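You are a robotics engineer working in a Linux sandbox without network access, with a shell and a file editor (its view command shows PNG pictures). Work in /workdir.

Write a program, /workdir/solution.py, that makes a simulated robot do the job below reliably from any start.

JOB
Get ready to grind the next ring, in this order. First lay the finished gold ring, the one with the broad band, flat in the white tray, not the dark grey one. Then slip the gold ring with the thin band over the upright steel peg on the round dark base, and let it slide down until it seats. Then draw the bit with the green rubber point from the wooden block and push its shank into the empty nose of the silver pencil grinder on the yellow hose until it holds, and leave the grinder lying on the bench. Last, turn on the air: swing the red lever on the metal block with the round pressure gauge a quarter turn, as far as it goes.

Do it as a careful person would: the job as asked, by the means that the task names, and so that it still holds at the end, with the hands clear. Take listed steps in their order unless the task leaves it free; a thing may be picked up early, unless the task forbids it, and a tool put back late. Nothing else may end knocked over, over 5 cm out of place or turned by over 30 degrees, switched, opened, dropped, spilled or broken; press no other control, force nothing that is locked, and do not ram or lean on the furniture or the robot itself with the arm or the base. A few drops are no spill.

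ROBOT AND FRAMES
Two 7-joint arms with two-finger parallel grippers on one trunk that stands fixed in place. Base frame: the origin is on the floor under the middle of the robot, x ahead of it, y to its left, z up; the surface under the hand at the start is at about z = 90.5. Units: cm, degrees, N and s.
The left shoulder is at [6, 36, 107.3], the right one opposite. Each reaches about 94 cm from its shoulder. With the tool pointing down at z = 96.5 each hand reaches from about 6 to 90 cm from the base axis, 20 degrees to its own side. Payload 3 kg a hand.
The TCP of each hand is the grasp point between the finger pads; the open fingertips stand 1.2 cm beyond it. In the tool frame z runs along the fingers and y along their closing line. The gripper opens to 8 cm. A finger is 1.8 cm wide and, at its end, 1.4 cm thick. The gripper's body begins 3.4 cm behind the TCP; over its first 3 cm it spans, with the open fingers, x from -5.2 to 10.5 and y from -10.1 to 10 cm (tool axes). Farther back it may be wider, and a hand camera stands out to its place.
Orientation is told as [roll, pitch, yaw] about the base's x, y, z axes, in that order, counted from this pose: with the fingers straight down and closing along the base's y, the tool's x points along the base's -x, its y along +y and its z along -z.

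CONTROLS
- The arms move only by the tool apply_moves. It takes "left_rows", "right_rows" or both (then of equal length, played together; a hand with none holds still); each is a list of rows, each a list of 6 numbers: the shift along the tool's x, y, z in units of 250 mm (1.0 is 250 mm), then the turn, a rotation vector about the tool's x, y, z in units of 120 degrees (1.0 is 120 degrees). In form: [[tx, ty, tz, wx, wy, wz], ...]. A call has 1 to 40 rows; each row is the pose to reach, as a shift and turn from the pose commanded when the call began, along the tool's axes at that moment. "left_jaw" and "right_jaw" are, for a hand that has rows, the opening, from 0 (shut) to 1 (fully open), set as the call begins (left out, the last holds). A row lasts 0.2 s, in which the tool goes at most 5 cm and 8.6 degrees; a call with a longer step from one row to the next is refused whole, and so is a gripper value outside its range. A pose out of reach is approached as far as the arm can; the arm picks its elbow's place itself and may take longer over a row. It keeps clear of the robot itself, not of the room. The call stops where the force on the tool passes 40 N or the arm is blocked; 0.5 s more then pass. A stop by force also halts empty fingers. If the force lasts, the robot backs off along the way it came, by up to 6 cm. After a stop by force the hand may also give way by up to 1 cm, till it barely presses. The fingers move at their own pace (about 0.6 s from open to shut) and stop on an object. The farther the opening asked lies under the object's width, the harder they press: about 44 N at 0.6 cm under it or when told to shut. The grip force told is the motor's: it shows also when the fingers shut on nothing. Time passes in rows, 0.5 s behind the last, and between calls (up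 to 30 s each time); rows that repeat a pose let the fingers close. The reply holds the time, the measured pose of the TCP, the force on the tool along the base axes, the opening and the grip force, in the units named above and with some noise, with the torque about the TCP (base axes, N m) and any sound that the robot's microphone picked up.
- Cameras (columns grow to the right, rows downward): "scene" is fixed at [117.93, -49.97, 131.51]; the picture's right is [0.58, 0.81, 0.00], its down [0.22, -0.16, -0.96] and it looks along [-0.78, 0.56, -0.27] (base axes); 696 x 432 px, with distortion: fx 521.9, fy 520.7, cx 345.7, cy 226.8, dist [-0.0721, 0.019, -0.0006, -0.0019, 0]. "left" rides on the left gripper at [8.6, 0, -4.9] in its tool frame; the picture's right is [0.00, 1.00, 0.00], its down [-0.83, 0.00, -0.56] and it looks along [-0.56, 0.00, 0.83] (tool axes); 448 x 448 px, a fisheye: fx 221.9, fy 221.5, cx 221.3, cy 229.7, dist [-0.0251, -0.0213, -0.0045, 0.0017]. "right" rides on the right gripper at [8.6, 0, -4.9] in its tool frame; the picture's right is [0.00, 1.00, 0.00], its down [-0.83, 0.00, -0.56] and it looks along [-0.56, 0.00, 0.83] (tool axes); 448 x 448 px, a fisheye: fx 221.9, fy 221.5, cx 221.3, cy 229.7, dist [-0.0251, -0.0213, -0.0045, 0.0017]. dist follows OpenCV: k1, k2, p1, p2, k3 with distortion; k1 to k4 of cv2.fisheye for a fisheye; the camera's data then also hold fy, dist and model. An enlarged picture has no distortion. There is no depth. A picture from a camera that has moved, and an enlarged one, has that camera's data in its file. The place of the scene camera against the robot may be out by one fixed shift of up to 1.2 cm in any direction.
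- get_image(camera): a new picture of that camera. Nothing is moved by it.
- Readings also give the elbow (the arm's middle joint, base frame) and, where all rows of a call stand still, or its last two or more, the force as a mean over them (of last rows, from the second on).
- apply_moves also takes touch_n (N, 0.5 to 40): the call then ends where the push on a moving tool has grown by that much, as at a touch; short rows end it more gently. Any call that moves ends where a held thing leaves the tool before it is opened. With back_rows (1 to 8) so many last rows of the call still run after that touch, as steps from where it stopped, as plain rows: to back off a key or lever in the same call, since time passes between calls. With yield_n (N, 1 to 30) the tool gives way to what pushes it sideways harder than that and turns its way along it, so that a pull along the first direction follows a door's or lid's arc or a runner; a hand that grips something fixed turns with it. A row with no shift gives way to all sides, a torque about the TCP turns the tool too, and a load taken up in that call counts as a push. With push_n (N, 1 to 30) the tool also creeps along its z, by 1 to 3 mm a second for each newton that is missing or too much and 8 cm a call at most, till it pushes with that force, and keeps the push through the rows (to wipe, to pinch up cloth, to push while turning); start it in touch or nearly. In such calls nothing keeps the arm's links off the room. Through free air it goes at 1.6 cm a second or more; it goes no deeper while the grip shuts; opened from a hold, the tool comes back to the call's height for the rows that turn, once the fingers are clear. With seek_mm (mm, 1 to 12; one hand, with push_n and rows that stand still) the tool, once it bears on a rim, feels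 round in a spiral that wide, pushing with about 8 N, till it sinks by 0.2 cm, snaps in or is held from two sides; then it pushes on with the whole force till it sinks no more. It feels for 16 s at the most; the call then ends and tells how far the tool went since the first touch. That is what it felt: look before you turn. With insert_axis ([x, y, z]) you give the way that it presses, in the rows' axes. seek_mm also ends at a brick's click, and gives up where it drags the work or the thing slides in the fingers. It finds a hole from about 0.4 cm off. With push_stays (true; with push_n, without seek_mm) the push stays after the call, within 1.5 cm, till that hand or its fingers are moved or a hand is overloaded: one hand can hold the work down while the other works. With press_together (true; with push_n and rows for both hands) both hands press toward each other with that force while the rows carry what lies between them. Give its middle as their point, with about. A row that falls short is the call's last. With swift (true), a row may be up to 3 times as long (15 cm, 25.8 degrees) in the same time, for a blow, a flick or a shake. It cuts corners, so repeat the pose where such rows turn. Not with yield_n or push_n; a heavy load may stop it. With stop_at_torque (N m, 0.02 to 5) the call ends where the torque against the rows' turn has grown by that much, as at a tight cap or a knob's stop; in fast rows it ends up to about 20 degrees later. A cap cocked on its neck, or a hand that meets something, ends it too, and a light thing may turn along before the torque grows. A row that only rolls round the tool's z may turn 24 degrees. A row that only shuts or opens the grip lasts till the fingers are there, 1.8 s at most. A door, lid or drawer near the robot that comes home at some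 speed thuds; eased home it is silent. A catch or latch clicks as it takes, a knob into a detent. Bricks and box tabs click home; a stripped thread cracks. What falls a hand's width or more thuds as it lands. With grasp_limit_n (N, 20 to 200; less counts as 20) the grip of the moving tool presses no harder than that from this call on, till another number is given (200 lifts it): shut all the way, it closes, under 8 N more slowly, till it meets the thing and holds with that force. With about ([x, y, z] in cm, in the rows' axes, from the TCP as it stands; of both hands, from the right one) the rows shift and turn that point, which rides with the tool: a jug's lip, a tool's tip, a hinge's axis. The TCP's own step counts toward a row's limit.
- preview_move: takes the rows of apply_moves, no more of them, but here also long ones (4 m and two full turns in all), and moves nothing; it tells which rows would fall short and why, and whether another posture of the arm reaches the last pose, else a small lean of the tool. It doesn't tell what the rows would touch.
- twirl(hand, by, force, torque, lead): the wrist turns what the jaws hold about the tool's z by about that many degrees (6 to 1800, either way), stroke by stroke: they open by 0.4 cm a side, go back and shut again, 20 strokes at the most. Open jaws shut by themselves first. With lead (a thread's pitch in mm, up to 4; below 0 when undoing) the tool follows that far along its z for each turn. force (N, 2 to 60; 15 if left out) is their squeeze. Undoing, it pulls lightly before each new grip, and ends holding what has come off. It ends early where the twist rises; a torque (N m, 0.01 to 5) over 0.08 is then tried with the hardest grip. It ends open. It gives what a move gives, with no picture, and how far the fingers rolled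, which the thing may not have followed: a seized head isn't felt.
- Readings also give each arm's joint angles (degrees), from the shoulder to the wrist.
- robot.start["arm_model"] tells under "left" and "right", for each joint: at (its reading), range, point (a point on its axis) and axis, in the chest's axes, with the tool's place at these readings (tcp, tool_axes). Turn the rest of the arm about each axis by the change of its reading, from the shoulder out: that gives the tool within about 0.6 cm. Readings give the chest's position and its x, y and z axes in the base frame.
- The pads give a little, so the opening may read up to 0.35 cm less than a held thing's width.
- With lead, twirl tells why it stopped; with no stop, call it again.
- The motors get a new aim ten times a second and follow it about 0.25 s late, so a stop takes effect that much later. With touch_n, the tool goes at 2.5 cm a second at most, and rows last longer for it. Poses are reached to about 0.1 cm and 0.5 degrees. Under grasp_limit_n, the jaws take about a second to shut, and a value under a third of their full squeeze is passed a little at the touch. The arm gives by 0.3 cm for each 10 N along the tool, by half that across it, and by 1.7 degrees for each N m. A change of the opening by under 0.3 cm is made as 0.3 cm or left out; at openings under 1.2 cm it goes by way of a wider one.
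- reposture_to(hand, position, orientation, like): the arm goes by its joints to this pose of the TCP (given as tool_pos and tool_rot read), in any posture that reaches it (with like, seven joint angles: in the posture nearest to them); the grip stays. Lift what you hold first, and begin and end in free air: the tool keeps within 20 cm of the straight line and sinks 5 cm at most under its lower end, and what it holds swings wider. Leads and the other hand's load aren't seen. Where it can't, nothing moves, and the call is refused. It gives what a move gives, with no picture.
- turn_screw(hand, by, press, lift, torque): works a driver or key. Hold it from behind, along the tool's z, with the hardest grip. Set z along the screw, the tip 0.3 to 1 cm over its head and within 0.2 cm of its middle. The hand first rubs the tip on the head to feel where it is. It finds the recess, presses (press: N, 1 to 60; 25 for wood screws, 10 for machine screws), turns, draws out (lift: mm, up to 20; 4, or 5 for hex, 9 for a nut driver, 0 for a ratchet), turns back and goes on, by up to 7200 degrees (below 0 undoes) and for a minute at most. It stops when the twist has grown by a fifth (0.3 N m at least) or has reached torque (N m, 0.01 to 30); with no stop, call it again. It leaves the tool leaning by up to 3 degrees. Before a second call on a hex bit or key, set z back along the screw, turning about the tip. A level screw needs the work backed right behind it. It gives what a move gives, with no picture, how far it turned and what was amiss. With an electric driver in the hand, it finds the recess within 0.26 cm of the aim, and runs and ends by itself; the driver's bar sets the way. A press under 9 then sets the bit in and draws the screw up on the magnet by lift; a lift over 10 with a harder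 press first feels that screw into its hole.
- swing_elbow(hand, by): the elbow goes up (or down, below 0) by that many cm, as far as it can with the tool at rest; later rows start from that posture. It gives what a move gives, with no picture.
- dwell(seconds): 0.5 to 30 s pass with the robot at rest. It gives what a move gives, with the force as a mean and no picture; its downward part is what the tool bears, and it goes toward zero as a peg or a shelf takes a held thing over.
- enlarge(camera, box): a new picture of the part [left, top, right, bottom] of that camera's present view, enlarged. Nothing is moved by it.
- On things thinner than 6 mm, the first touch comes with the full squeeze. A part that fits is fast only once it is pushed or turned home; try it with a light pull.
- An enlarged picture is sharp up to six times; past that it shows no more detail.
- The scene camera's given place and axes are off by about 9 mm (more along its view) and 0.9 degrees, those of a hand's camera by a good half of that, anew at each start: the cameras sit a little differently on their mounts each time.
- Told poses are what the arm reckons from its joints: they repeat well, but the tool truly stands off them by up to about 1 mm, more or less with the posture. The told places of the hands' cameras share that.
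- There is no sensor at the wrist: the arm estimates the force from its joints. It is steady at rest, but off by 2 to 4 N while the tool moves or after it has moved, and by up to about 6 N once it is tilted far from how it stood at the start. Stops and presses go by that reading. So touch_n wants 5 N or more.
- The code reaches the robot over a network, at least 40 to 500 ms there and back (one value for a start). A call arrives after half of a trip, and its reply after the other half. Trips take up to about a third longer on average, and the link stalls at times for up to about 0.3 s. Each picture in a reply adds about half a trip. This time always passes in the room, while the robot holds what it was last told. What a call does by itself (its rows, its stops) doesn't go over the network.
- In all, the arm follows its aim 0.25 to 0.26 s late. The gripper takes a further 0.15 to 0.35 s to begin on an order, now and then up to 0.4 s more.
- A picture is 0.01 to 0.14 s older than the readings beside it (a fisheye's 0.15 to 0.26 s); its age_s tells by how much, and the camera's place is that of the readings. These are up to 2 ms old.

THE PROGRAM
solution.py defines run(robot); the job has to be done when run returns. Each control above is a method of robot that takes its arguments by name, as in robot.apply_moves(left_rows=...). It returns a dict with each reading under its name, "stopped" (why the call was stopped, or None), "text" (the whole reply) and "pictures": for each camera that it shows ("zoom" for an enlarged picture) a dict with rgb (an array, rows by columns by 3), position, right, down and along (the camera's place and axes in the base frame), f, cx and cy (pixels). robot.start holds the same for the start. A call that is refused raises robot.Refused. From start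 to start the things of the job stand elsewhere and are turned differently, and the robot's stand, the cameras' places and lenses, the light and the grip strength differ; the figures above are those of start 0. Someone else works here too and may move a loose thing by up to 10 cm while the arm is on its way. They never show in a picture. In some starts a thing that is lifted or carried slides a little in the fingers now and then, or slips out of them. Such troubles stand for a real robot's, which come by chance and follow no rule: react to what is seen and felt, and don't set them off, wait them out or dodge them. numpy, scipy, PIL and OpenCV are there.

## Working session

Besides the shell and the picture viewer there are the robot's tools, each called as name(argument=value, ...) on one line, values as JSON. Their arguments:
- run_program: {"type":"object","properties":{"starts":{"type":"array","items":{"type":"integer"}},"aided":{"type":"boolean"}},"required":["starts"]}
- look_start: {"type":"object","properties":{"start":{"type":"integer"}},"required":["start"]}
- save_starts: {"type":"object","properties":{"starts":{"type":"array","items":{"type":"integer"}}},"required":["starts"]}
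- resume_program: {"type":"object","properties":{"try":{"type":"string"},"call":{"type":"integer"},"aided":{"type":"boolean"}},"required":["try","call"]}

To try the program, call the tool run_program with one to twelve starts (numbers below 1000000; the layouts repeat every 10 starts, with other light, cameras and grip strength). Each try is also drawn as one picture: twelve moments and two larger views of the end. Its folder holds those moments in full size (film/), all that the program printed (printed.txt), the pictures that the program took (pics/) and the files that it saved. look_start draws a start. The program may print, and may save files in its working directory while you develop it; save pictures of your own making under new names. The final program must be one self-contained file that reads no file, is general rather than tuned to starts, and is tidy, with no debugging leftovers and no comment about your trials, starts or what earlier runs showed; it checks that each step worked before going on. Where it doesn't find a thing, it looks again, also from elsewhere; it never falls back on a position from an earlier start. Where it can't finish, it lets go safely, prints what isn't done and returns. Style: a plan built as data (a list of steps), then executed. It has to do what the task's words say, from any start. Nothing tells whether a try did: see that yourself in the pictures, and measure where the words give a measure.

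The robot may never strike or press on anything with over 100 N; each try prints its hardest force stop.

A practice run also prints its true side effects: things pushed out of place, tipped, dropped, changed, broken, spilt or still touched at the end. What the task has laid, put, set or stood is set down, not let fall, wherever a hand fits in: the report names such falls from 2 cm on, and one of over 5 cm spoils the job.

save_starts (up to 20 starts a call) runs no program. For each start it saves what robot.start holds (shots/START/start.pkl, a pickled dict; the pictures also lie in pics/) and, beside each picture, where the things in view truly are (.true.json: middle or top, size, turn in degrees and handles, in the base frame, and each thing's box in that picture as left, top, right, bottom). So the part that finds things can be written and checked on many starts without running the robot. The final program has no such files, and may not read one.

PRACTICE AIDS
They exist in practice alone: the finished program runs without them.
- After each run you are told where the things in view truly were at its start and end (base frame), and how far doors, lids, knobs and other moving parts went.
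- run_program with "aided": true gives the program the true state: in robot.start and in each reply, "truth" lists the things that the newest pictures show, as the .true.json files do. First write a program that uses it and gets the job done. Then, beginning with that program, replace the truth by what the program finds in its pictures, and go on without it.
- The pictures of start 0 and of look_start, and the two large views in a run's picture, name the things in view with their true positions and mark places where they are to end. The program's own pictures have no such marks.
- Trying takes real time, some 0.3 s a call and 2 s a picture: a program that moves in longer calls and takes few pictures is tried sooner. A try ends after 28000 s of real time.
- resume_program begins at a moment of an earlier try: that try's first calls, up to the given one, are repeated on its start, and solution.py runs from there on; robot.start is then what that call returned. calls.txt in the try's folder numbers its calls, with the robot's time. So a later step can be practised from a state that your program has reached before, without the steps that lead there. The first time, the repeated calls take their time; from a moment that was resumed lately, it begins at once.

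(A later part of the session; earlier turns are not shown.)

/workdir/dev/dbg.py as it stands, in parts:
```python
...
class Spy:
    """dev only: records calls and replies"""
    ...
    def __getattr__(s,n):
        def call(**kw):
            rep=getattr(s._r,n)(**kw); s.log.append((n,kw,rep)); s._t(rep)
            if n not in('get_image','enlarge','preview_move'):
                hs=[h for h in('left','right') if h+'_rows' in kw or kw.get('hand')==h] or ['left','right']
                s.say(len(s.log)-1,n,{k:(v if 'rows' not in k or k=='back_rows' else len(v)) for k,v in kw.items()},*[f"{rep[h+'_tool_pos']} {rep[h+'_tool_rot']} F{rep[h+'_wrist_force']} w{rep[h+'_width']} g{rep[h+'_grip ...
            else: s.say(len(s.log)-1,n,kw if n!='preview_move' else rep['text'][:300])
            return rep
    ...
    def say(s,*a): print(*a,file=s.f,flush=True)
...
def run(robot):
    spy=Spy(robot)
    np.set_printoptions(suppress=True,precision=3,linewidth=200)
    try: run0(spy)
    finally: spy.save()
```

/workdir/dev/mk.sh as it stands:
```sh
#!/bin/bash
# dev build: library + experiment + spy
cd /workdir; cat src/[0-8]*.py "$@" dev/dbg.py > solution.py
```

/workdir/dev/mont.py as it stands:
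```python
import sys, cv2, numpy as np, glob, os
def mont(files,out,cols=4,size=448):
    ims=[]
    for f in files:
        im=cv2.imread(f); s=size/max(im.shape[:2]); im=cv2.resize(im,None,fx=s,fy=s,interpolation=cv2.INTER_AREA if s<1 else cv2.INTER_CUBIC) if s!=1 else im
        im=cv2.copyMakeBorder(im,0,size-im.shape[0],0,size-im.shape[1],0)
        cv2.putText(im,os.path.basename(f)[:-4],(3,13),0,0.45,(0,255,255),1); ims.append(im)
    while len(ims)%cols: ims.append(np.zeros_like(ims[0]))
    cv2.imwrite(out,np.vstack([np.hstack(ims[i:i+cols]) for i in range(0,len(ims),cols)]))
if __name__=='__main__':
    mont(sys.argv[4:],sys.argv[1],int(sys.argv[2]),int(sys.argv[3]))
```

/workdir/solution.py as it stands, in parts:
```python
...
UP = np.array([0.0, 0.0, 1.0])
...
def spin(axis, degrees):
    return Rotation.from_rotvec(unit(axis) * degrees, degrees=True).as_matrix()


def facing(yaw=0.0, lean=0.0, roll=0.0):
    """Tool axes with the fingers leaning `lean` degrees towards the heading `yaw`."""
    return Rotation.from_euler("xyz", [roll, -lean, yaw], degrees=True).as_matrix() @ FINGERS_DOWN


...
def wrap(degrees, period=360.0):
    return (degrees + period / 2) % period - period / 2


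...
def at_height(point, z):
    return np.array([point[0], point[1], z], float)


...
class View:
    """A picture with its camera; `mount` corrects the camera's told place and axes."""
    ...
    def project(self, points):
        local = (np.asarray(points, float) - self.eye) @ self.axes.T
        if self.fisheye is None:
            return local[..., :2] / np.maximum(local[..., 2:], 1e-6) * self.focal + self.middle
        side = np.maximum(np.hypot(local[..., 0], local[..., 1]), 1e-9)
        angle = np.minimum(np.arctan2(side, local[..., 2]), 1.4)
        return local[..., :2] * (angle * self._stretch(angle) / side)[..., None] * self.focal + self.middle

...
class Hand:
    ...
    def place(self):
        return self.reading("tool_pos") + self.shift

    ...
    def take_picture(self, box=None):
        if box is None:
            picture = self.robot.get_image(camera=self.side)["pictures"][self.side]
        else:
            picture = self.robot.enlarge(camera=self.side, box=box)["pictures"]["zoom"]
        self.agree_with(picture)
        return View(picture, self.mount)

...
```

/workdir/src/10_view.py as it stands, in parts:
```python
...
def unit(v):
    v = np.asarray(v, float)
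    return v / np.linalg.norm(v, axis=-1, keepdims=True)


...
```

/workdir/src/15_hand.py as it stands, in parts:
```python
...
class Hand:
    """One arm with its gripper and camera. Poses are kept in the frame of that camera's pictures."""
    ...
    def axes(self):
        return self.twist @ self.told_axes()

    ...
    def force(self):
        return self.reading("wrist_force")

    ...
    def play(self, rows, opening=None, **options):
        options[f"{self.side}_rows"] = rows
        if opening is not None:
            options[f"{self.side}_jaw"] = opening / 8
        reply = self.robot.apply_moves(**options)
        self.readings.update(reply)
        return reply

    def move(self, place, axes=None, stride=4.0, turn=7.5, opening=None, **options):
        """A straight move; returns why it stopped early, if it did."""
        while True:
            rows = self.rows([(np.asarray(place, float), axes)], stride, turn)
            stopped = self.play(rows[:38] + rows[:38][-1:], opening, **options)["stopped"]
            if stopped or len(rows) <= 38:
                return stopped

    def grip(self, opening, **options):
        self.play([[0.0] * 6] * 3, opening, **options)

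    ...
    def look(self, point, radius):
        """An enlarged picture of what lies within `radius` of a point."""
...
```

```bash
cd /workdir; cut -c1-520 runs/005_start0/dbg.txt | grep -v "enlarge\|get_image"; P=runs/005_start0/pics; python3 dev/mont.py v/a.png 5 380 $(ls $P/*.png | tail -n +4)
```

```text
1 apply_moves {'left_rows': 11, 'left_jaw': 0.3125} [78.22, 10.23, 102.88] [-0.1, -21.9, -20.2] F[-2.1, 0.5, 2.6] w2.47 g0.1   t 2.9
2 apply_moves {'left_rows': 3} [81.27, 9.2, 98.42] [-0.1, -21.9, -20.2] F[-2.8, 1.8, -0.6] w2.47 g0.1   t 4.2
{'name': 'green rubber point', 'centre': [81.1, 9.1, 93.6], 'size': [0.6, 0.6, 4.1], 'yaw': 90.0, 'tilt': 4, 'foot_top_z': [91.5, 95.6]}
4 apply_moves {'left_rows': 2} [81.25, 9.23, 94.93] [-0.1, -22.0, -20.2] F[-2.6, 2.4, 0.5] w2.47 g0.1   t 5.8
5 apply_moves {'left_rows': 2} [81.26, 9.1, 94.97] [-0.1, -22.0, -20.2] F[-2.6, 3.1, 1.0] w2.47 g0.0   t 7.0
8 apply_moves {'left_rows': 3, 'left_jaw': 0.0} [81.24, 9.07, 95.03] [-0.1, -22.0, -20.2] F[-2.5, 3.4, 2.8] w0.55 g44.1   t 9.7
{'name': 'green rubber point', 'centre': [81.1, 9.1, 93.5], 'size': [0.6, 0.6, 4.1], 'yaw': 92.0, 'tilt': 1, 'foot_top_z': [91.5, 95.6]}
11 apply_moves {'left_rows': 7} [81.43, 9.22, 97.82] [-0.1, -22.0, -20.2] F[-2.2, 0.7, 1.4] w0.55 g43.9   t 12.6
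{'name': 'green rubber point', 'centre': [81.3, 9.3, 96.3], 'size': [0.6, 0.6, 4.1], 'yaw': 92.0, 'tilt': 1, 'foot_top_z': [94.3, 98.4]}
14 apply_moves {'left_rows': 6} [69.92, 22.04, 108.03] [-0.1, -22.0, -20.2] F[-0.4, -1.5, 1.6] w0.55 g43.8   t 15.6
16 apply_moves {'right_rows': 9, 'right_jaw': 0.425} [63.12, -5.24, 103.54] [0.0, -1.7, -2.6] F[0.9, -1.0, -0.2] w3.46 g0.0   t 18.5
17 apply_moves {'right_rows': 4} [63.17, -5.25, 94.49] [0.0, -1.7, -2.6] F[0.7, -0.4, -0.6] w3.46 g0.1   t 20.1
18 apply_moves {'right_rows': 4} [63.18, -5.25, 91.77] [0.0, -1.7, -2.6] F[0.5, -1.1, 5.1] w3.46 g0.1   t 21.7
19 apply_moves {'right_rows': 3, 'right_jaw': 0.0} [63.15, -5.26, 91.78] [0.0, -1.5, -2.6] F[-0.4, -0.8, 4.6] w1.46 g44.0   t 23.5
21 apply_moves {'right_rows': 5} [63.16, -5.27, 97.38] [0.0, -1.7, -2.6] F[-0.3, -0.6, -1.6] w1.46 g44.0   t 25.7
{'name': 'pencil air grinder', 'centre': [62.6, -5.2, 97.1], 'size': [1.6, 1.6, 15.0], 'yaw': 79.0, 'tilt': 88, 'foot_top_z': [95.9, 98.2]} {'name': 'knurled throttle collar', 'centre': [60.3, -5.1, 97.0], 'handles': [[60.3, -5.1, 97.0]], 'moves': 'turns', 'axis': [1.0, -0.04, 0.03], 'pivot': [55.1, -4.9, 96.9], 'now': 0.0, 'shut_open': [0.0, 90.0]}
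24 apply_moves {'right_rows': 21} [60.98, -3.03, 101.95] [0.0, -35.4, 89.8] F[-0.5, -2.6, -1.9] w1.46 g44.2   t 31.5
{'name': 'pencil air grinder', 'centre': [61.0, -3.3, 101.3], 'size': [1.6, 1.6, 15.0], 'yaw': 109.0, 'tilt': 55, 'foot_top_z': [96.3, 106.4]} {'name': 'knurled throttle collar', 'centre': [60.9, -5.2, 100.0], 'handles': [[60.9, -5.2, 100.0]], 'moves': 'turns', 'axis': [0.01, 0.82, 0.58], 'pivot': [60.9, -9.5, 97.0], 'now': 0.0, 'shut_open': [0.0, 90.0]} [-18.3, 18.8, 46.8, 115.3, 29.3, 39.1, -85.7]
26 apply_moves {'left_rows': 9} [61.01, 10.8, 111.6] [-57.4, -14.8, 21.7] F[-1.6, 0.6, 3.0] w0.55 g43.6   t 34.5
[2.3, -4.4, 18.7, 128.6, 85.9, 32.6, -33.5]
27 apply_moves {'left_rows': 6} [60.91, 6.79, 108.68] [-57.6, -14.5, 21.7] F[-2.6, -0.2, 2.2] w0.55 g45.0   t 36.5
[5.1, 0.8, 21.4, 126.4, 92.3, 27.5, -38.4]
{'name': 'pencil air grinder', 'centre': [61.0, -3.3, 101.4], 'size': [1.6, 1.6, 15.0], 'yaw': 110.0, 'tilt': 55, 'foot_top_z': [96.3, 106.5]} {'name': 'knurled throttle collar', 'centre': [61.0, -5.2, 100.0], 'handles': [[61.0, -5.2, 100.0]], 'moves': 'turns', 'axis': [0.0, 0.82, 0.58], 'pivot': [61.0, -9.4, 97.1], 'now': 0.0, 'shut_open': [0.0, 90.0]} {'name': 'green rubber point', 'centre': [60.9, 5.6, 107.8], 'size': [0.6, 0.6, 4.1], 'yaw': 127.0, 'tilt': 55, 'foot_top_z': [106.3, 109.3]}
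```

View /workdir/v/a.png

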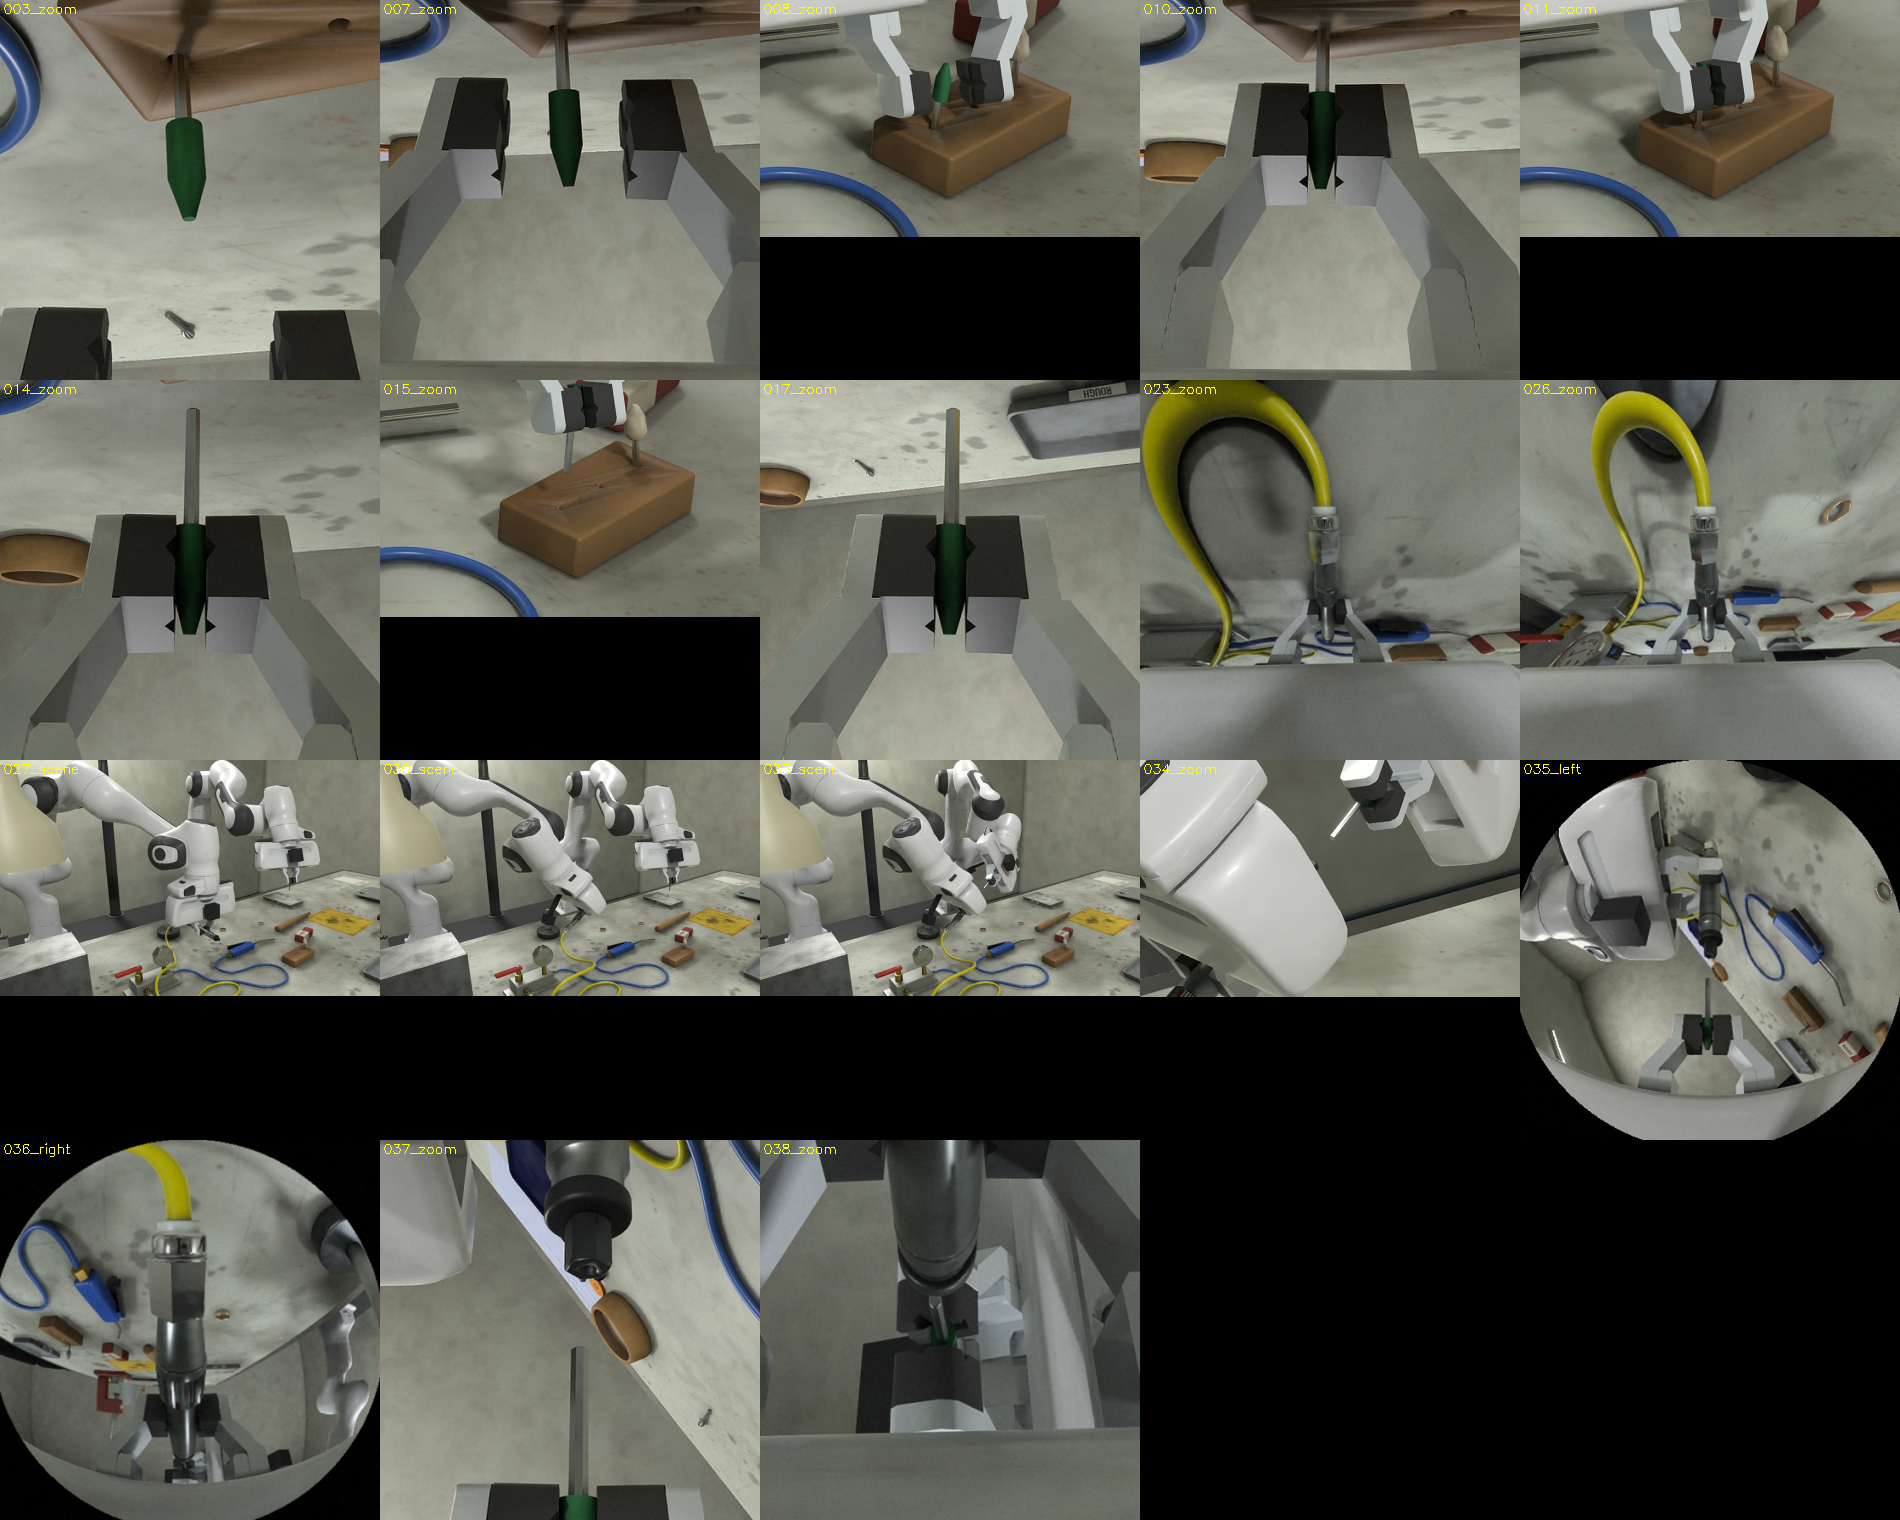

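```bash
cd /workdir; python3 - <<'E'
s=open('dev/dbg.py').read()
s=s.replace("""    spy=Spy(robot)
""","""    spy=Spy(robot)
    if 'left' not in robot.start.get('pictures',{}) or 'right' not in robot.start.get('pictures',{}):
        st=dict(robot.start)
        if 'left_tool_pos' not in st: st.update(robot.dwell(seconds=0.5))
        st['pictures']={c:robot.get_image(camera=c)['pictures'][c] for c in ('left','right','scene')}; spy.start=st
""")
open('dev/dbg.py','w').write(s)
E
cat > dev/e4.py <<'E'
def run0(robot):
    rd=dict(robot.start); L=Hand(robot,'left',rd); R=Hand(robot,'right',rd); T=robot.truth; say=robot.say
    say(list(robot._r.start.keys()))
    d=unit([0,.82,.575]); p0=L.place+L.axes[:,1]*0.12
    L.move(p0-d*0.6,stride=.3); L.look(L.place-d*3,2); R.look(L.place-d*2,1.5)
    for k in range(8,38,1):
        st=L.move(p0-d*k*.1,stride=.3) if k==8 else L.play([[*(L.axes.T@(-d*.1)/25),0,0,0]]*3)['stopped']
        say('   depth',round(float((p0-L.place)@d),2),'FL',round(L.force@d,1),'FR',round(R.force@d,1),'R',R.place)
        if k%5==0 or st: L.look(L.place-d*2.5,2); say(T['green rubber point']['centre'],T['pencil air grinder']['centre'])
        if st or L.force@d>28: break
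    say(robot.log[-1][2]['text'])
    L.look(L.place-d*2.5,2)
    L.grip(2.5); L.move(L.place+d*3,stride=1); L.look(L.place-d*4,3); say(T['green rubber point'],T['pencil air grinder'])
E
dev/mk.sh dev/e4.py
```

```text
(no output)
```

resume_program(try="runs/005_start0", call=27, aided=true)

```text
start 0: the program ran to its end; ended at 89 s after 46 calls; force stops 0; side effects: grinder was pushed out of place; grinder is still touched; picture: runs/006_start0/film.png
truly, at the start (base frame, cm): broad cast ring middle [56.2, 8.3, 90.8], turned -55.0 degrees; white ring tray top [50.7, 46.3, 90.8], turned 179.0 degrees; rough ring middle [60.1, 21.9, 90.7], turned -97.0 degrees; steel ring peg top [48.2, -7.0, 94.4], turned 179.0 degrees; pencil air grinder middle [62.5, -5.2, 91.5], turned 79.0 degrees; red air cock middle [69.0, -28.8, 96.7], turned to 0.0 degrees (shut 0.0, open 90.0); steel ring peg middle [48.2, -7.0, 94.7], turned 179.0 degrees; knurled throttle collar middle [60.2, -5.1, 91.4], turned to 0.0 degrees (shut 0.0, open 90.0); wooden ring stick middle [66.8, 31.0, 91.6], turned 94.0 degrees; yellow grinder hose middle [71.6, -17.0, 91.9]; cotton polishing mop middle [71.0, -45.6, 102.0], turned to 0.0 degrees (shut 0.0, open 360.0); red rouge bar middle [75.0, 24.0, 91.6], turned 100.0 degrees
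truly, at the end (base frame, cm): broad cast ring middle [56.2, 8.3, 90.8], turned -55.0 degrees; white ring tray top [50.7, 46.3, 90.8], turned 179.0 degrees; rough ring middle [60.1, 21.9, 90.7], turned -97.0 degrees; steel ring peg top [48.2, -7.0, 94.4], turned 179.0 degrees; pencil air grinder middle [61.0, -3.3, 101.4], turned 110.0 degrees; red air cock middle [69.0, -28.8, 96.7], turned to 0.0 degrees (shut 0.0, open 90.0); green rubber point middle [60.9, 3.6, 106.3], turned 127.0 degrees; knurled throttle collar middle [61.0, -5.2, 100.0], turned to 0.0 degrees (shut 0.0, open 90.0); blow gun trigger middle [67.2, 3.7, 91.4], turned to -0.0 degrees (shut 0.0, open 14.0); blue blow gun middle [69.6, 6.5, 91.4], turned 90.0 degrees; steel ring peg middle [48.2, -7.0, 94.7], turned 179.0 degrees; blue blow gun hose middle [76.8, -4.8, 91.0]; yellow grinder hose middle [77.1, -17.3, 93.7]; white felt bob middle [80.9, 15.1, 93.5], turned 92.0 degrees; wooden bit block middle [81.1, 12.2, 91.5], turned 91.0 degrees; red rouge bar middle [75.0, 24.0, 91.6], turned 100.0 degrees
truly, parts that move: red air cock turns from 0 (shut) to 90 (open) degrees: 0 at the start, 0 to 0 on the way, 0 at the end; knurled throttle collar turns from 0 (shut) to 90 (open) degrees: 0 at the start, 0 to 0 on the way, 0 at the end; cotton polishing mop turns from 0 (shut) to 360 (open) degrees: 0 at the start, 0 to 0 on the way, 0 at the end; blow gun trigger turns from 0 (shut) to 14 (open) degrees: -0 at the start, -0 to -0 on the way, -0 at the end
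```

```bash
cd /workdir; grep -v "enlarge\|get_image" runs/006_start0/dbg.txt | grep -v "apply_moves" | cut -c1-300; grep apply_moves runs/006_start0/dbg.txt | tail -12 | cut -c1-200; P=runs/006_start0/pics; python3 dev/mont.py v/a.png 5 380 $(ls $P/*zoom.png | tail -n 10)
```

```text
['stopped', 'text', 'time_s', 'left_tool_pos', 'left_tool_rot', 'left_wrist_force', 'left_wrist_torque', 'left_width', 'left_gripper_force', 'left_joint angles', 'left_elbow', 'right_tool_pos', 'right_tool_rot', 'right_wrist_force', 'right_wrist_torque', 'right_width', 'right_gripper_force', 'right_
   depth 0.82 FL 1.9 FR -1.1 R [ 60.989  -3.    102.079]
   depth 0.9 FL 2.0 FR -1.5 R [ 60.989  -3.    102.069]
   depth 0.98 FL 2.5 FR -1.4 R [ 60.989  -3.    102.069]
[60.9, 4.8, 107.2] [61.0, -3.3, 101.4]
   depth 1.2 FL 2.5 FR -1.5 R [ 60.989  -3.    102.069]
   depth 1.19 FL 2.5 FR -1.4 R [ 60.989  -3.    102.069]
   depth 1.37 FL 2.5 FR -1.4 R [ 60.989  -3.    102.069]
   depth 1.43 FL 3.2 FR -1.4 R [ 60.989  -3.    102.069]
   depth 1.49 FL 3.6 FR -3.1 R [ 60.989  -3.01  102.059]
[61.0, 4.4, 106.9] [61.0, -3.3, 101.4]
   depth 1.56 FL 5.3 FR -5.6 R [ 60.979  -3.04  102.029]
   depth 1.68 FL 4.3 FR -3.8 R [ 61.029  -3.03  102.079]
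   depth 1.76 FL 5.1 FR -5.6 R [ 61.019  -3.06  102.039]
   depth 1.81 FL 5.8 FR -6.0 R [ 61.029  -3.08  102.019]
   depth 1.82 FL 6.3 FR -6.4 R [ 61.029  -3.09  102.009]
[60.9, 4.2, 106.7] [61.0, -3.4, 101.3]
   depth 1.94 FL 7.0 FR -7.2 R [ 61.079  -3.14  101.989]
   depth 1.99 FL 7.8 FR -8.2 R [ 61.069  -3.15  101.949]
   depth 2.03 FL 8.3 FR -8.3 R [ 61.059  -3.18  101.959]
   depth 2.1 FL 9.1 FR -7.6 R [ 61.049  -3.19  101.909]
   depth 2.18 FL 9.6 FR -7.6 R [ 61.059  -3.22  101.909]
[61.0, 3.9, 106.5] [61.1, -3.6, 101.2]
   depth 2.23 FL 10.4 FR -8.1 R [ 61.109  -3.25  101.909]
   depth 2.28 FL 10.6 FR -8.5 R [ 61.119  -3.27  101.899]
   depth 2.35 FL 11.9 FR -9.8 R [ 61.109  -3.3   101.859]
   depth 2.39 FL 12.4 FR -10.5 R [ 61.109  -3.31  101.829]
   depth 2.47 FL 13.1 FR -12.5 R [ 61.139  -3.36  101.819]
[61.0, 3.7, 106.3] [61.1, -3.7, 101.1]
   depth 2.48 FL 13.8 FR -13.1 R [ 61.109  -3.4   101.809]
   depth 2.58 FL 14.4 FR -13.7 R [ 61.129  -3.44  101.769]
   depth 2.63 FL 15.2 FR -15.0 R [ 61.159  -3.45  101.759]
   depth 2.88 FL 11.8 FR -11.9 R [ 61.109  -3.35  101.849]
   depth 2.88 FL 11.6 FR -11.8 R [ 61.109  -3.35  101.849]
[61.0, 3.3, 106.1] [61.1, -3.7, 101.1]
   depth 3.01 FL 12.9 FR -14.7 R [ 61.119  -3.41  101.789]
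   depth 3.04 FL 13.4 FR -15.0 R [ 61.139  -3.44  101.799]
time_s: 83.8
left_tool_pos: [61.12, 4.36, 106.84]
left_tool_rot: [-57.6, -14.5, 22.0]
left_wrist_force: [-3.6, 10.0, 9.1]
left_mean force: [-3.55, 9.94, 9.09]
left_wrist_torque: [0.04, 0.4, 0.21]
left_width: 0.55
left_gripper_force: 43.8
left_joint angles: [6.8, 4.8, 22.8, 123.9, 96.4, 23.9, -42.1]
left_elbow: [15.78, 31.61, 138.11]
right_tool_pos: [61.13, -3.47, 101.7]
right_tool_rot: [0.3, -35.2, 89.6]
right_wrist_force: [1.3, -12.2, -8.7]
right_mean force: [1.39, -12.15, -8.64]
right_wrist_torque: [0.26, 0.02, -0.53]
right_width: 1.46
right_gripper_force: 44.2
right_joint angles: [-18.5, 19.1, 46.5, 115.2, 29.0, 39.5, -85.8]
right_elbow: [22.78, -35.31, 135.31]
left joints allow a turn about the tool's z of: [160.0, -160.0]
chest position: [-0.0, 0.02, 107.29]
chest axes: [[1.0, 0.0, 0.0], [0.0, 1.0, 0.0], [0.0, 0.0, 1.0]]
{'name': 'green rubber point', 'centre': [60.9, 3.6, 106.3], 'size': [0.6, 0.6, 4.1], 'yaw': 127.0, 'tilt': 55, 'foot_top_z': [104.8, 107.8]} {'name': 'pencil air grinder', 'centre': [61.0, -3.3, 101.4], 'size': [1.6, 1.6, 15.0], 'yaw': 110.0, 'tilt': 55, 'foot_top_z': [96.3, 106.5]}
28 apply_moves {'left_rows': 3} [61.03, 4.94, 107.24] [-57.6, -14.5, 21.9] F[-3.9, 8.6, 8.4] w0.55 g44.3   t 70.6
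29 apply_moves {'left_rows': 3} [61.03, 4.91, 107.2] [-57.6, -14.5, 21.9] F[-3.6, 9.0, 8.7] w0.55 g44.1   t 72.0
30 apply_moves {'left_rows': 3} [61.08, 4.84, 107.17] [-57.6, -14.5, 21.9] F[-4.6, 9.8, 8.9] w0.55 g43.7   t 73.3
32 apply_moves {'left_rows': 3} [61.04, 4.81, 107.16] [-57.6, -14.6, 22.0] F[-3.2, 10.6, 8.9] w0.55 g43.6   t 75.1
33 apply_moves {'left_rows': 3} [61.08, 4.75, 107.07] [-57.6, -14.6, 22.0] F[-4.0, 11.1, 9.2] w0.55 g44.0   t 76.5
34 apply_moves {'left_rows': 3} [61.11, 4.71, 107.04] [-57.6, -14.6, 22.0] F[-3.9, 11.6, 10.0] w0.55 g44.1   t 77.8
35 apply_moves {'left_rows': 3} [61.07, 4.49, 106.92] [-57.6, -14.5, 21.9] F[-2.7, 8.7, 8.1] w0.55 g44.0   t 79.2
36 apply_moves {'left_rows': 3} [61.07, 4.49, 106.92] [-57.6, -14.5, 21.9] F[-3.0, 8.5, 8.0] w0.55 g44.4   t 80.6
38 apply_moves {'left_rows': 3} [61.09, 4.4, 106.83] [-57.6, -14.5, 22.0] F[-3.5, 9.3, 9.2] w0.55 g44.5   t 82.4
39 apply_moves {'left_rows': 3} [61.12, 4.36, 106.84] [-57.6, -14.5, 22.0] F[-3.6, 10.0, 9.1] w0.55 g43.8   t 83.8
41 apply_moves {'left_rows': 3, 'left_jaw': 0.3125} [61.03, 3.81, 106.49] [-57.6, -14.5, 21.5] F[-0.9, 1.4, 2.8] w2.54 g0.0   t 86.4
42 apply_moves {'left_rows': 5} [61.03, 6.3, 108.21] [-57.6, -14.5, 21.5] F[-1.1, -0.7, 1.9] w2.54 g0.1   t 88.2
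```

View /workdir/v/a.png

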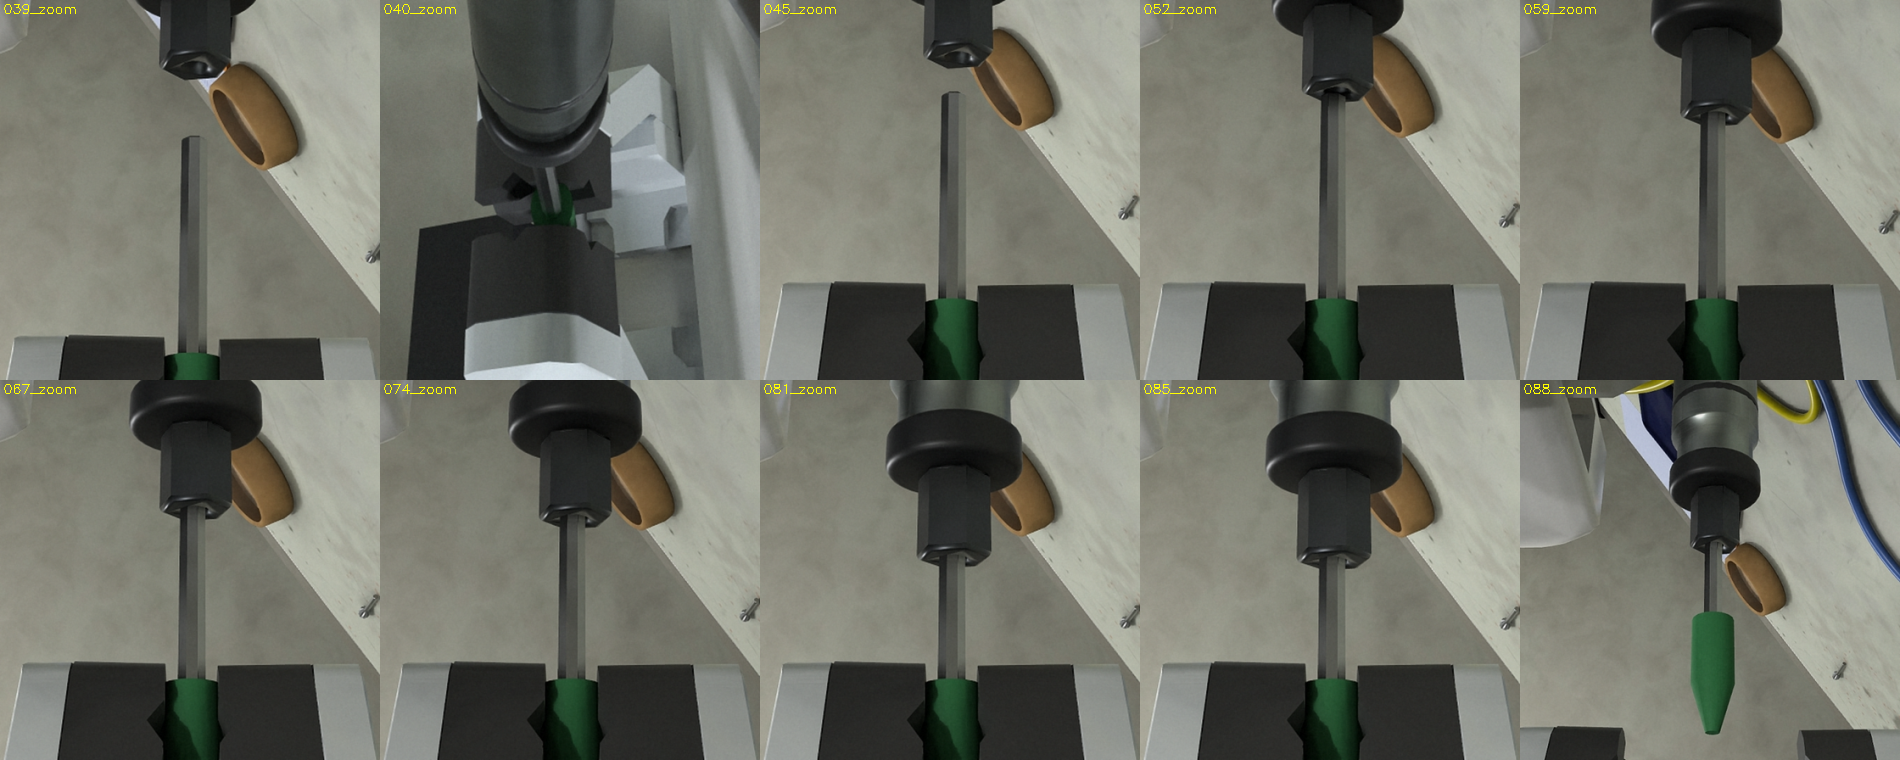

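```bash
cd /workdir; tail -12 runs/006_start0/calls.txt; head -3 runs/006_start0/calls.txt; cat > dev/e4.py <<'E'
def run0(robot):
    rd=dict(robot.start); L=Hand(robot,'left',rd); R=Hand(robot,'right',rd); T=robot.truth; say=robot.say
    d=unit([0,.82,.575]); p0=L.place+L.axes[:,1]*0.12
    def rep(tag): say('  ',tag,'gap',round(float((L.place-R.place)@d),2),'FL',round(L.force@d,1),'FR',round(R.force@d,1),robot.log[-1][2]['text'].split('chest axes')[-1][70:])
    def step(a): return L.play([[*(L.axes.T@(-d*a)/25),0,0,0]]*3)['stopped']
    L.move(p0-d*1.2,stride=.3); rep('start')
    for k in range(30):
        st=step(.2); rep(k)
        if st or L.force@d>32: break
    L.look(L.place-d*2.5,2)
    for k in range(22):
        st=step(-.2); rep(-k)
        if st or L.force@d<-22: break
    L.look(L.place-d*2.5,2)
E
dev/mk.sh dev/e4.py
```

```text
62 75.1 s apply_moves
63 76.5 s apply_moves
64 77.8 s apply_moves
65 79.2 s apply_moves
66 80.6 s apply_moves
67 80.9 s enlarge
68 82.4 s apply_moves
69 83.8 s apply_moves
70 84.1 s enlarge
71 86.4 s apply_moves
72 88.2 s apply_moves
73 88.5 s enlarge
1 2.9 s apply_moves
2 4.2 s apply_moves
3 4.5 s enlarge
```

resume_program(try="runs/005_start0", call=27, aided=true)

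```text
start 0: the program ran to its end; ended at 101 s after 50 calls; force stops 0; side effects: rubber bit tipped; grinder was pushed out of place; grinder is still touched; rubber bit is still touched; picture: runs/007_start0/film.png
truly, at the start (base frame, cm): broad cast ring middle [56.2, 8.3, 90.8], turned -55.0 degrees; white ring tray top [50.7, 46.3, 90.8], turned 179.0 degrees; rough ring middle [60.1, 21.9, 90.7], turned -97.0 degrees; steel ring peg top [48.2, -7.0, 94.4], turned 179.0 degrees; pencil air grinder middle [62.5, -5.2, 91.5], turned 79.0 degrees; red air cock middle [69.0, -28.8, 96.7], turned to 0.0 degrees (shut 0.0, open 90.0); steel ring peg middle [48.2, -7.0, 94.7], turned 179.0 degrees; knurled throttle collar middle [60.2, -5.1, 91.4], turned to 0.0 degrees (shut 0.0, open 90.0); wooden ring stick middle [66.8, 31.0, 91.6], turned 94.0 degrees; yellow grinder hose middle [71.6, -17.0, 91.9]; cotton polishing mop middle [71.0, -45.6, 102.0], turned to 0.0 degrees (shut 0.0, open 360.0); red rouge bar middle [75.0, 24.0, 91.6], turned 100.0 degrees
truly, at the end (base frame, cm): broad cast ring middle [56.2, 8.3, 90.8], turned -55.0 degrees; white ring tray top [50.7, 46.3, 90.8], turned 179.0 degrees; rough ring middle [60.1, 21.9, 90.7], turned -97.0 degrees; steel ring peg top [48.2, -7.0, 94.4], turned 179.0 degrees; pencil air grinder middle [61.0, -3.4, 101.3], turned 113.0 degrees; red air cock middle [69.0, -28.8, 96.7], turned to 0.0 degrees (shut 0.0, open 90.0); green rubber point middle [60.9, 4.7, 107.1], turned 127.0 degrees; knurled throttle collar middle [61.0, -5.3, 100.0], turned to 0.0 degrees (shut 0.0, open 90.0); blow gun trigger middle [67.2, 3.7, 91.4], turned to -0.0 degrees (shut 0.0, open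 14.0); blue blow gun middle [69.6, 6.5, 91.4], turned 90.0 degrees; steel ring peg middle [48.2, -7.0, 94.7], turned 179.0 degrees; blue blow gun hose middle [76.8, -4.8, 91.0]; yellow grinder hose middle [77.1, -17.3, 93.7]; white felt bob middle [80.9, 15.1, 93.5], turned 92.0 degrees; wooden bit block middle [81.1, 12.2, 91.5], turned 91.0 degrees; red rouge bar middle [75.0, 24.0, 91.6], turned 100.0 degrees
truly, parts that move: red air cock turns from 0 (shut) to 90 (open) degrees: 0 at the start, 0 to 0 on the way, 0 at the end; knurled throttle collar turns from 0 (shut) to 90 (open) degrees: 0 at the start, 0 to 0 on the way, 0 at the end; cotton polishing mop turns from 0 (shut) to 360 (open) degrees: 0 at the start, 0 to 0 on the way, 0 at the end; blow gun trigger turns from 0 (shut) to 14 (open) degrees: -0 at the start, -0 to -0 on the way, -0 at the end
```

```bash
cd /workdir; grep "gap" runs/007_start0/dbg.txt | awk '{printf "%s:%s/%s/%s  ", $1,$3,$5,$7; if (NF>7) print $0} END {print ""}'; grep -i "sound\|click" runs/007_start0/dbg.txt; python3 - <<'E'
import pickle
log=pickle.load(open('/workdir/runs/007_start0/log.pkl','rb'))
print(set(k for n,kw,r in log for k in r))
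E
P=runs/007_start0/pics; python3 dev/mont.py v/a.png 2 380 $(ls $P/*zoom.png | tail -n 2)
```

```text
start:10.47/1.3/-2.2  0:10.29/1.4/-2.2  1:10.22/3.7/-4.5  2:10.01/4.3/-4.9  3:9.92/5.3/-6.0  4:9.86/6.4/-7.6  5:9.82/8.0/-9.9  6:9.76/9.1/-10.6  7:9.7/10.9/-11.9  8:9.65/11.8/-13.6  9:9.61/12.8/-15.1  10:9.17/11.3/-12.8  11:9.17/13.4/-14.7  12:9.18/16.0/-17.1  13:9.18/17.4/-18.3  14:9.15/19.6/-19.8  15:9.17/21.9/-23.5  16:9.14/23.2/-26.1  17:9.13/25.0/-25.9  18:9.13/28.0/-28.1  19:9.12/29.9/-31.5  20:9.08/31.8/-31.2  21:8.99/32.2/-32.1  0:9.0/30.6/-30.7  -1:9.0/28.2/-28.7  -2:8.97/25.0/-27.3  -3:8.98/23.2/-24.9  -4:8.99/20.5/-20.9  -5:9.0/18.9/-19.1  -6:9.02/16.6/-17.5  -7:9.01/14.1/-15.8  -8:9.01/12.6/-14.0  -9:9.04/9.9/-12.7  -10:8.98/8.0/-11.2  -11:8.99/6.1/-9.7  -12:9.02/3.8/-8.4  -13:9.04/1.7/-4.8  -14:9.03/-1.0/-2.2  -15:9.01/-3.9/1.0  -16:9.04/-5.9/4.3  -17:9.09/-7.9/8.1  -18:9.17/-9.2/7.9  -19:9.3/-9.6/8.3  -20:9.63/-6.4/3.1  -21:10.51/0.1/-1.7  
{'right_tool_rot', 'truth', 'heard', 'right_elbow', 'right_wrist_torque', 'left_joint angles', 'time_s', 'pictures', 'left_width', 'left_wrist_force', '4.91 times; it has an f, cx and cy of its own', 'left_elbow', 'chest axes', 'right_joint angles', 'stopped', 'left_tool_pos', 'left_gripper_force', 'left_wrist_torque', 'text', "left joints allow a turn about the tool's z of", 'chest position', 'right_mean force', 'left_tool_rot', 'right_gripper_force', 'right_tool_pos', 'right_wrist_force', 'arm_model', 'right_width', 'left_mean force'}
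```

View /workdir/v/a.png

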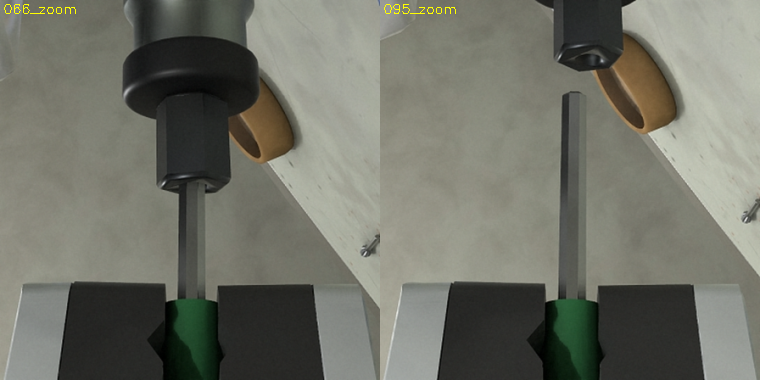

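```bash
cd /workdir; python3 - <<'E'
import pickle
for run in ('006','007'):
  log=pickle.load(open(f'/workdir/runs/{run}_start0/log.pkl','rb'))
  print([(i,r['heard']) for i,(n,kw,r) in enumerate(log) if 'heard' in r])
E
sed -i "s/rep.get('sound','')/rep.get('heard','')/" dev/dbg.py
cat > dev/e5.py <<'E'
def run0(robot):
    rd=dict(robot.start); L=Hand(robot,'left',rd); R=Hand(robot,'right',rd); T=robot.truth; say=robot.say
    def scene(P,half=36):
        v=robot.start['pictures']['scene']; u,w=View(v).project(np.array(P,float)); robot.enlarge(camera='scene',box=[int(u-half*1.6),int(w-half),int(u+half*1.6),int(w+half)])
    R.move([55,-28,120])
    for name in ('broad cast ring','rough ring'):
        c=np.array(T[name]['centre']); A=facing(wrap(T[name]['yaw'],180)*0.8)
        L.move(at_height(c,103),A,opening=3.4); L.move(at_height(c,93.5)); L.look(c,2.5)
        L.move(at_height(c,91.2),stride=.25,touch_n=5); z=L.place[2]; say('touch',L.place); L.move(L.place+UP*.3); say('z',L.place)
        L.grip(0,grasp_limit_n=200); L.look(c,2); L.move(at_height(c,96),stride=1); L.look(L.place-UP,2); say(T[name],L.place)
        if name[0]=='b':
            t=np.array(T['white ring tray.top']['top']); L.move(at_height(t,96),stride=2); L.move(at_height(t,91.4),stride=.25,touch_n=5); say('touch',L.place)
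            L.look(t,2); L.grip(3.4); L.move(at_height(t,100)); L.look(t,7); say(T[name])
        else:
            t=np.array(T['steel ring peg.top']['top']); L.move(at_height(c,102)); L.move(at_height(t,101.2),facing(-40),stride=2); L.look(L.place-UP*2,2.5); scene(L.place-UP*3); say(T[name])
            L.move(at_height(t,96.3),stride=.3,touch_n=6); L.look(L.place-UP,2.5); scene(L.place-UP*2); say(T[name],T['steel ring peg'])
            L.grip(3.4); L.move(at_height(t,103)); L.look(t,3); scene(t); say(T[name],T['steel ring peg'])
    L.move([50,30,115],facing(0))
    c=np.array(T['red air cock']['pivot'])
    for p,A in (([-12,8,108],facing(0)),([-12,8,108],facing(-50)),([-10,0,107],facing(0,30)),([-4,12,110],facing(-80,10))):
        R.move(at_height(c,0)+p,A); R.take_picture(); R.look(c+[0,2,2],9)
E
dev/mk.sh dev/e5.py
```

```text
[(35, 'snap')]
[(12, 'snap'), (46, 'pop')]
```

run_program(starts=[0], aided=true)

```text
start 0: the program ran to its end; ended at 73 s after 49 calls; force stops 0; side effects: none; picture: runs/008_start0/film.png
truly, at the start (base frame, cm): broad cast ring middle [56.2, 8.3, 90.8], turned -55.0 degrees; white ring tray top [50.7, 46.3, 90.8], turned 179.0 degrees; rough ring middle [60.1, 21.9, 90.7], turned -97.0 degrees; steel ring peg top [48.2, -7.0, 94.4], turned 179.0 degrees; pencil air grinder middle [62.5, -5.2, 91.5], turned 79.0 degrees; red air cock middle [69.0, -28.8, 96.7], turned to 0.0 degrees (shut 0.0, open 90.0); steel ring peg middle [48.2, -7.0, 94.7], turned 179.0 degrees; knurled throttle collar middle [60.2, -5.1, 91.4], turned to 0.0 degrees (shut 0.0, open 90.0); wooden ring stick middle [66.8, 31.0, 91.6], turned 94.0 degrees; yellow grinder hose middle [71.6, -17.0, 91.9]; cotton polishing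 mop middle [71.0, -45.6, 102.0], turned to 0.0 degrees (shut 0.0, open 360.0); red rouge bar middle [75.0, 24.0, 91.6], turned 100.0 degrees
truly, at the end (base frame, cm): broad cast ring middle [50.8, 46.3, 91.2], turned -54.0 degrees; white ring tray top [50.7, 46.3, 90.8], turned 179.0 degrees; rough ring middle [48.1, -6.8, 95.4], turned 143.0 degrees; steel ring peg top [48.2, -6.9, 94.4], turned 179.0 degrees; pencil air grinder middle [62.5, -5.2, 91.5], turned 79.0 degrees; red air cock middle [69.0, -28.8, 96.7], turned to 0.0 degrees (shut 0.0, open 90.0); yellow grinder hose middle [71.6, -17.0, 91.9]; knurled throttle collar middle [60.2, -5.1, 91.4], turned to 0.0 degrees (shut 0.0, open 90.0); blue blow gun hose middle [76.8, -4.8, 91.0]; steel ring peg middle [48.2, -6.9, 94.7], turned 179.0 degrees; blow gun trigger middle [67.2, 3.7, 91.4], turned to -0.0 degrees (shut 0.0, open 14.0); blue blow gun middle [69.6, 6.5, 91.4], turned 90.0 degrees; wooden ring stick middle [66.8, 31.0, 91.6], turned 94.0 degrees; white ring tray middle [50.7, 46.3, 91.3], turned 179.0 degrees; cotton polishing mop middle [71.0, -45.6, 102.0], turned to 0.0 degrees (shut 0.0, open 360.0); green rubber point middle [81.1, 9.1, 93.6], turned 90.0 degrees
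truly, parts that move: red air cock turns from 0 (shut) to 90 (open) degrees: 0 at the start, 0 to 0 on the way, 0 at the end; knurled throttle collar turns from 0 (shut) to 90 (open) degrees: 0 at the start, 0 to 0 on the way, 0 at the end; cotton polishing mop turns from 0 (shut) to 360 (open) degrees: 0 at the start, 0 to 0 on the way, 0 at the end; vice jaw slides from 0 (shut) to 80 (open) mm: -0 at the start, -0 to -0 on the way, -0 at the end; blow gun trigger turns from 0 (shut) to 14 (open) degrees: -0 at the start, -0 to -0 on the way, -0 at the end; bench scale tare button slides from 0 (shut) to 2 (open) mm: -0 at the start, -0 to -0 on the way, -0 at the end
```

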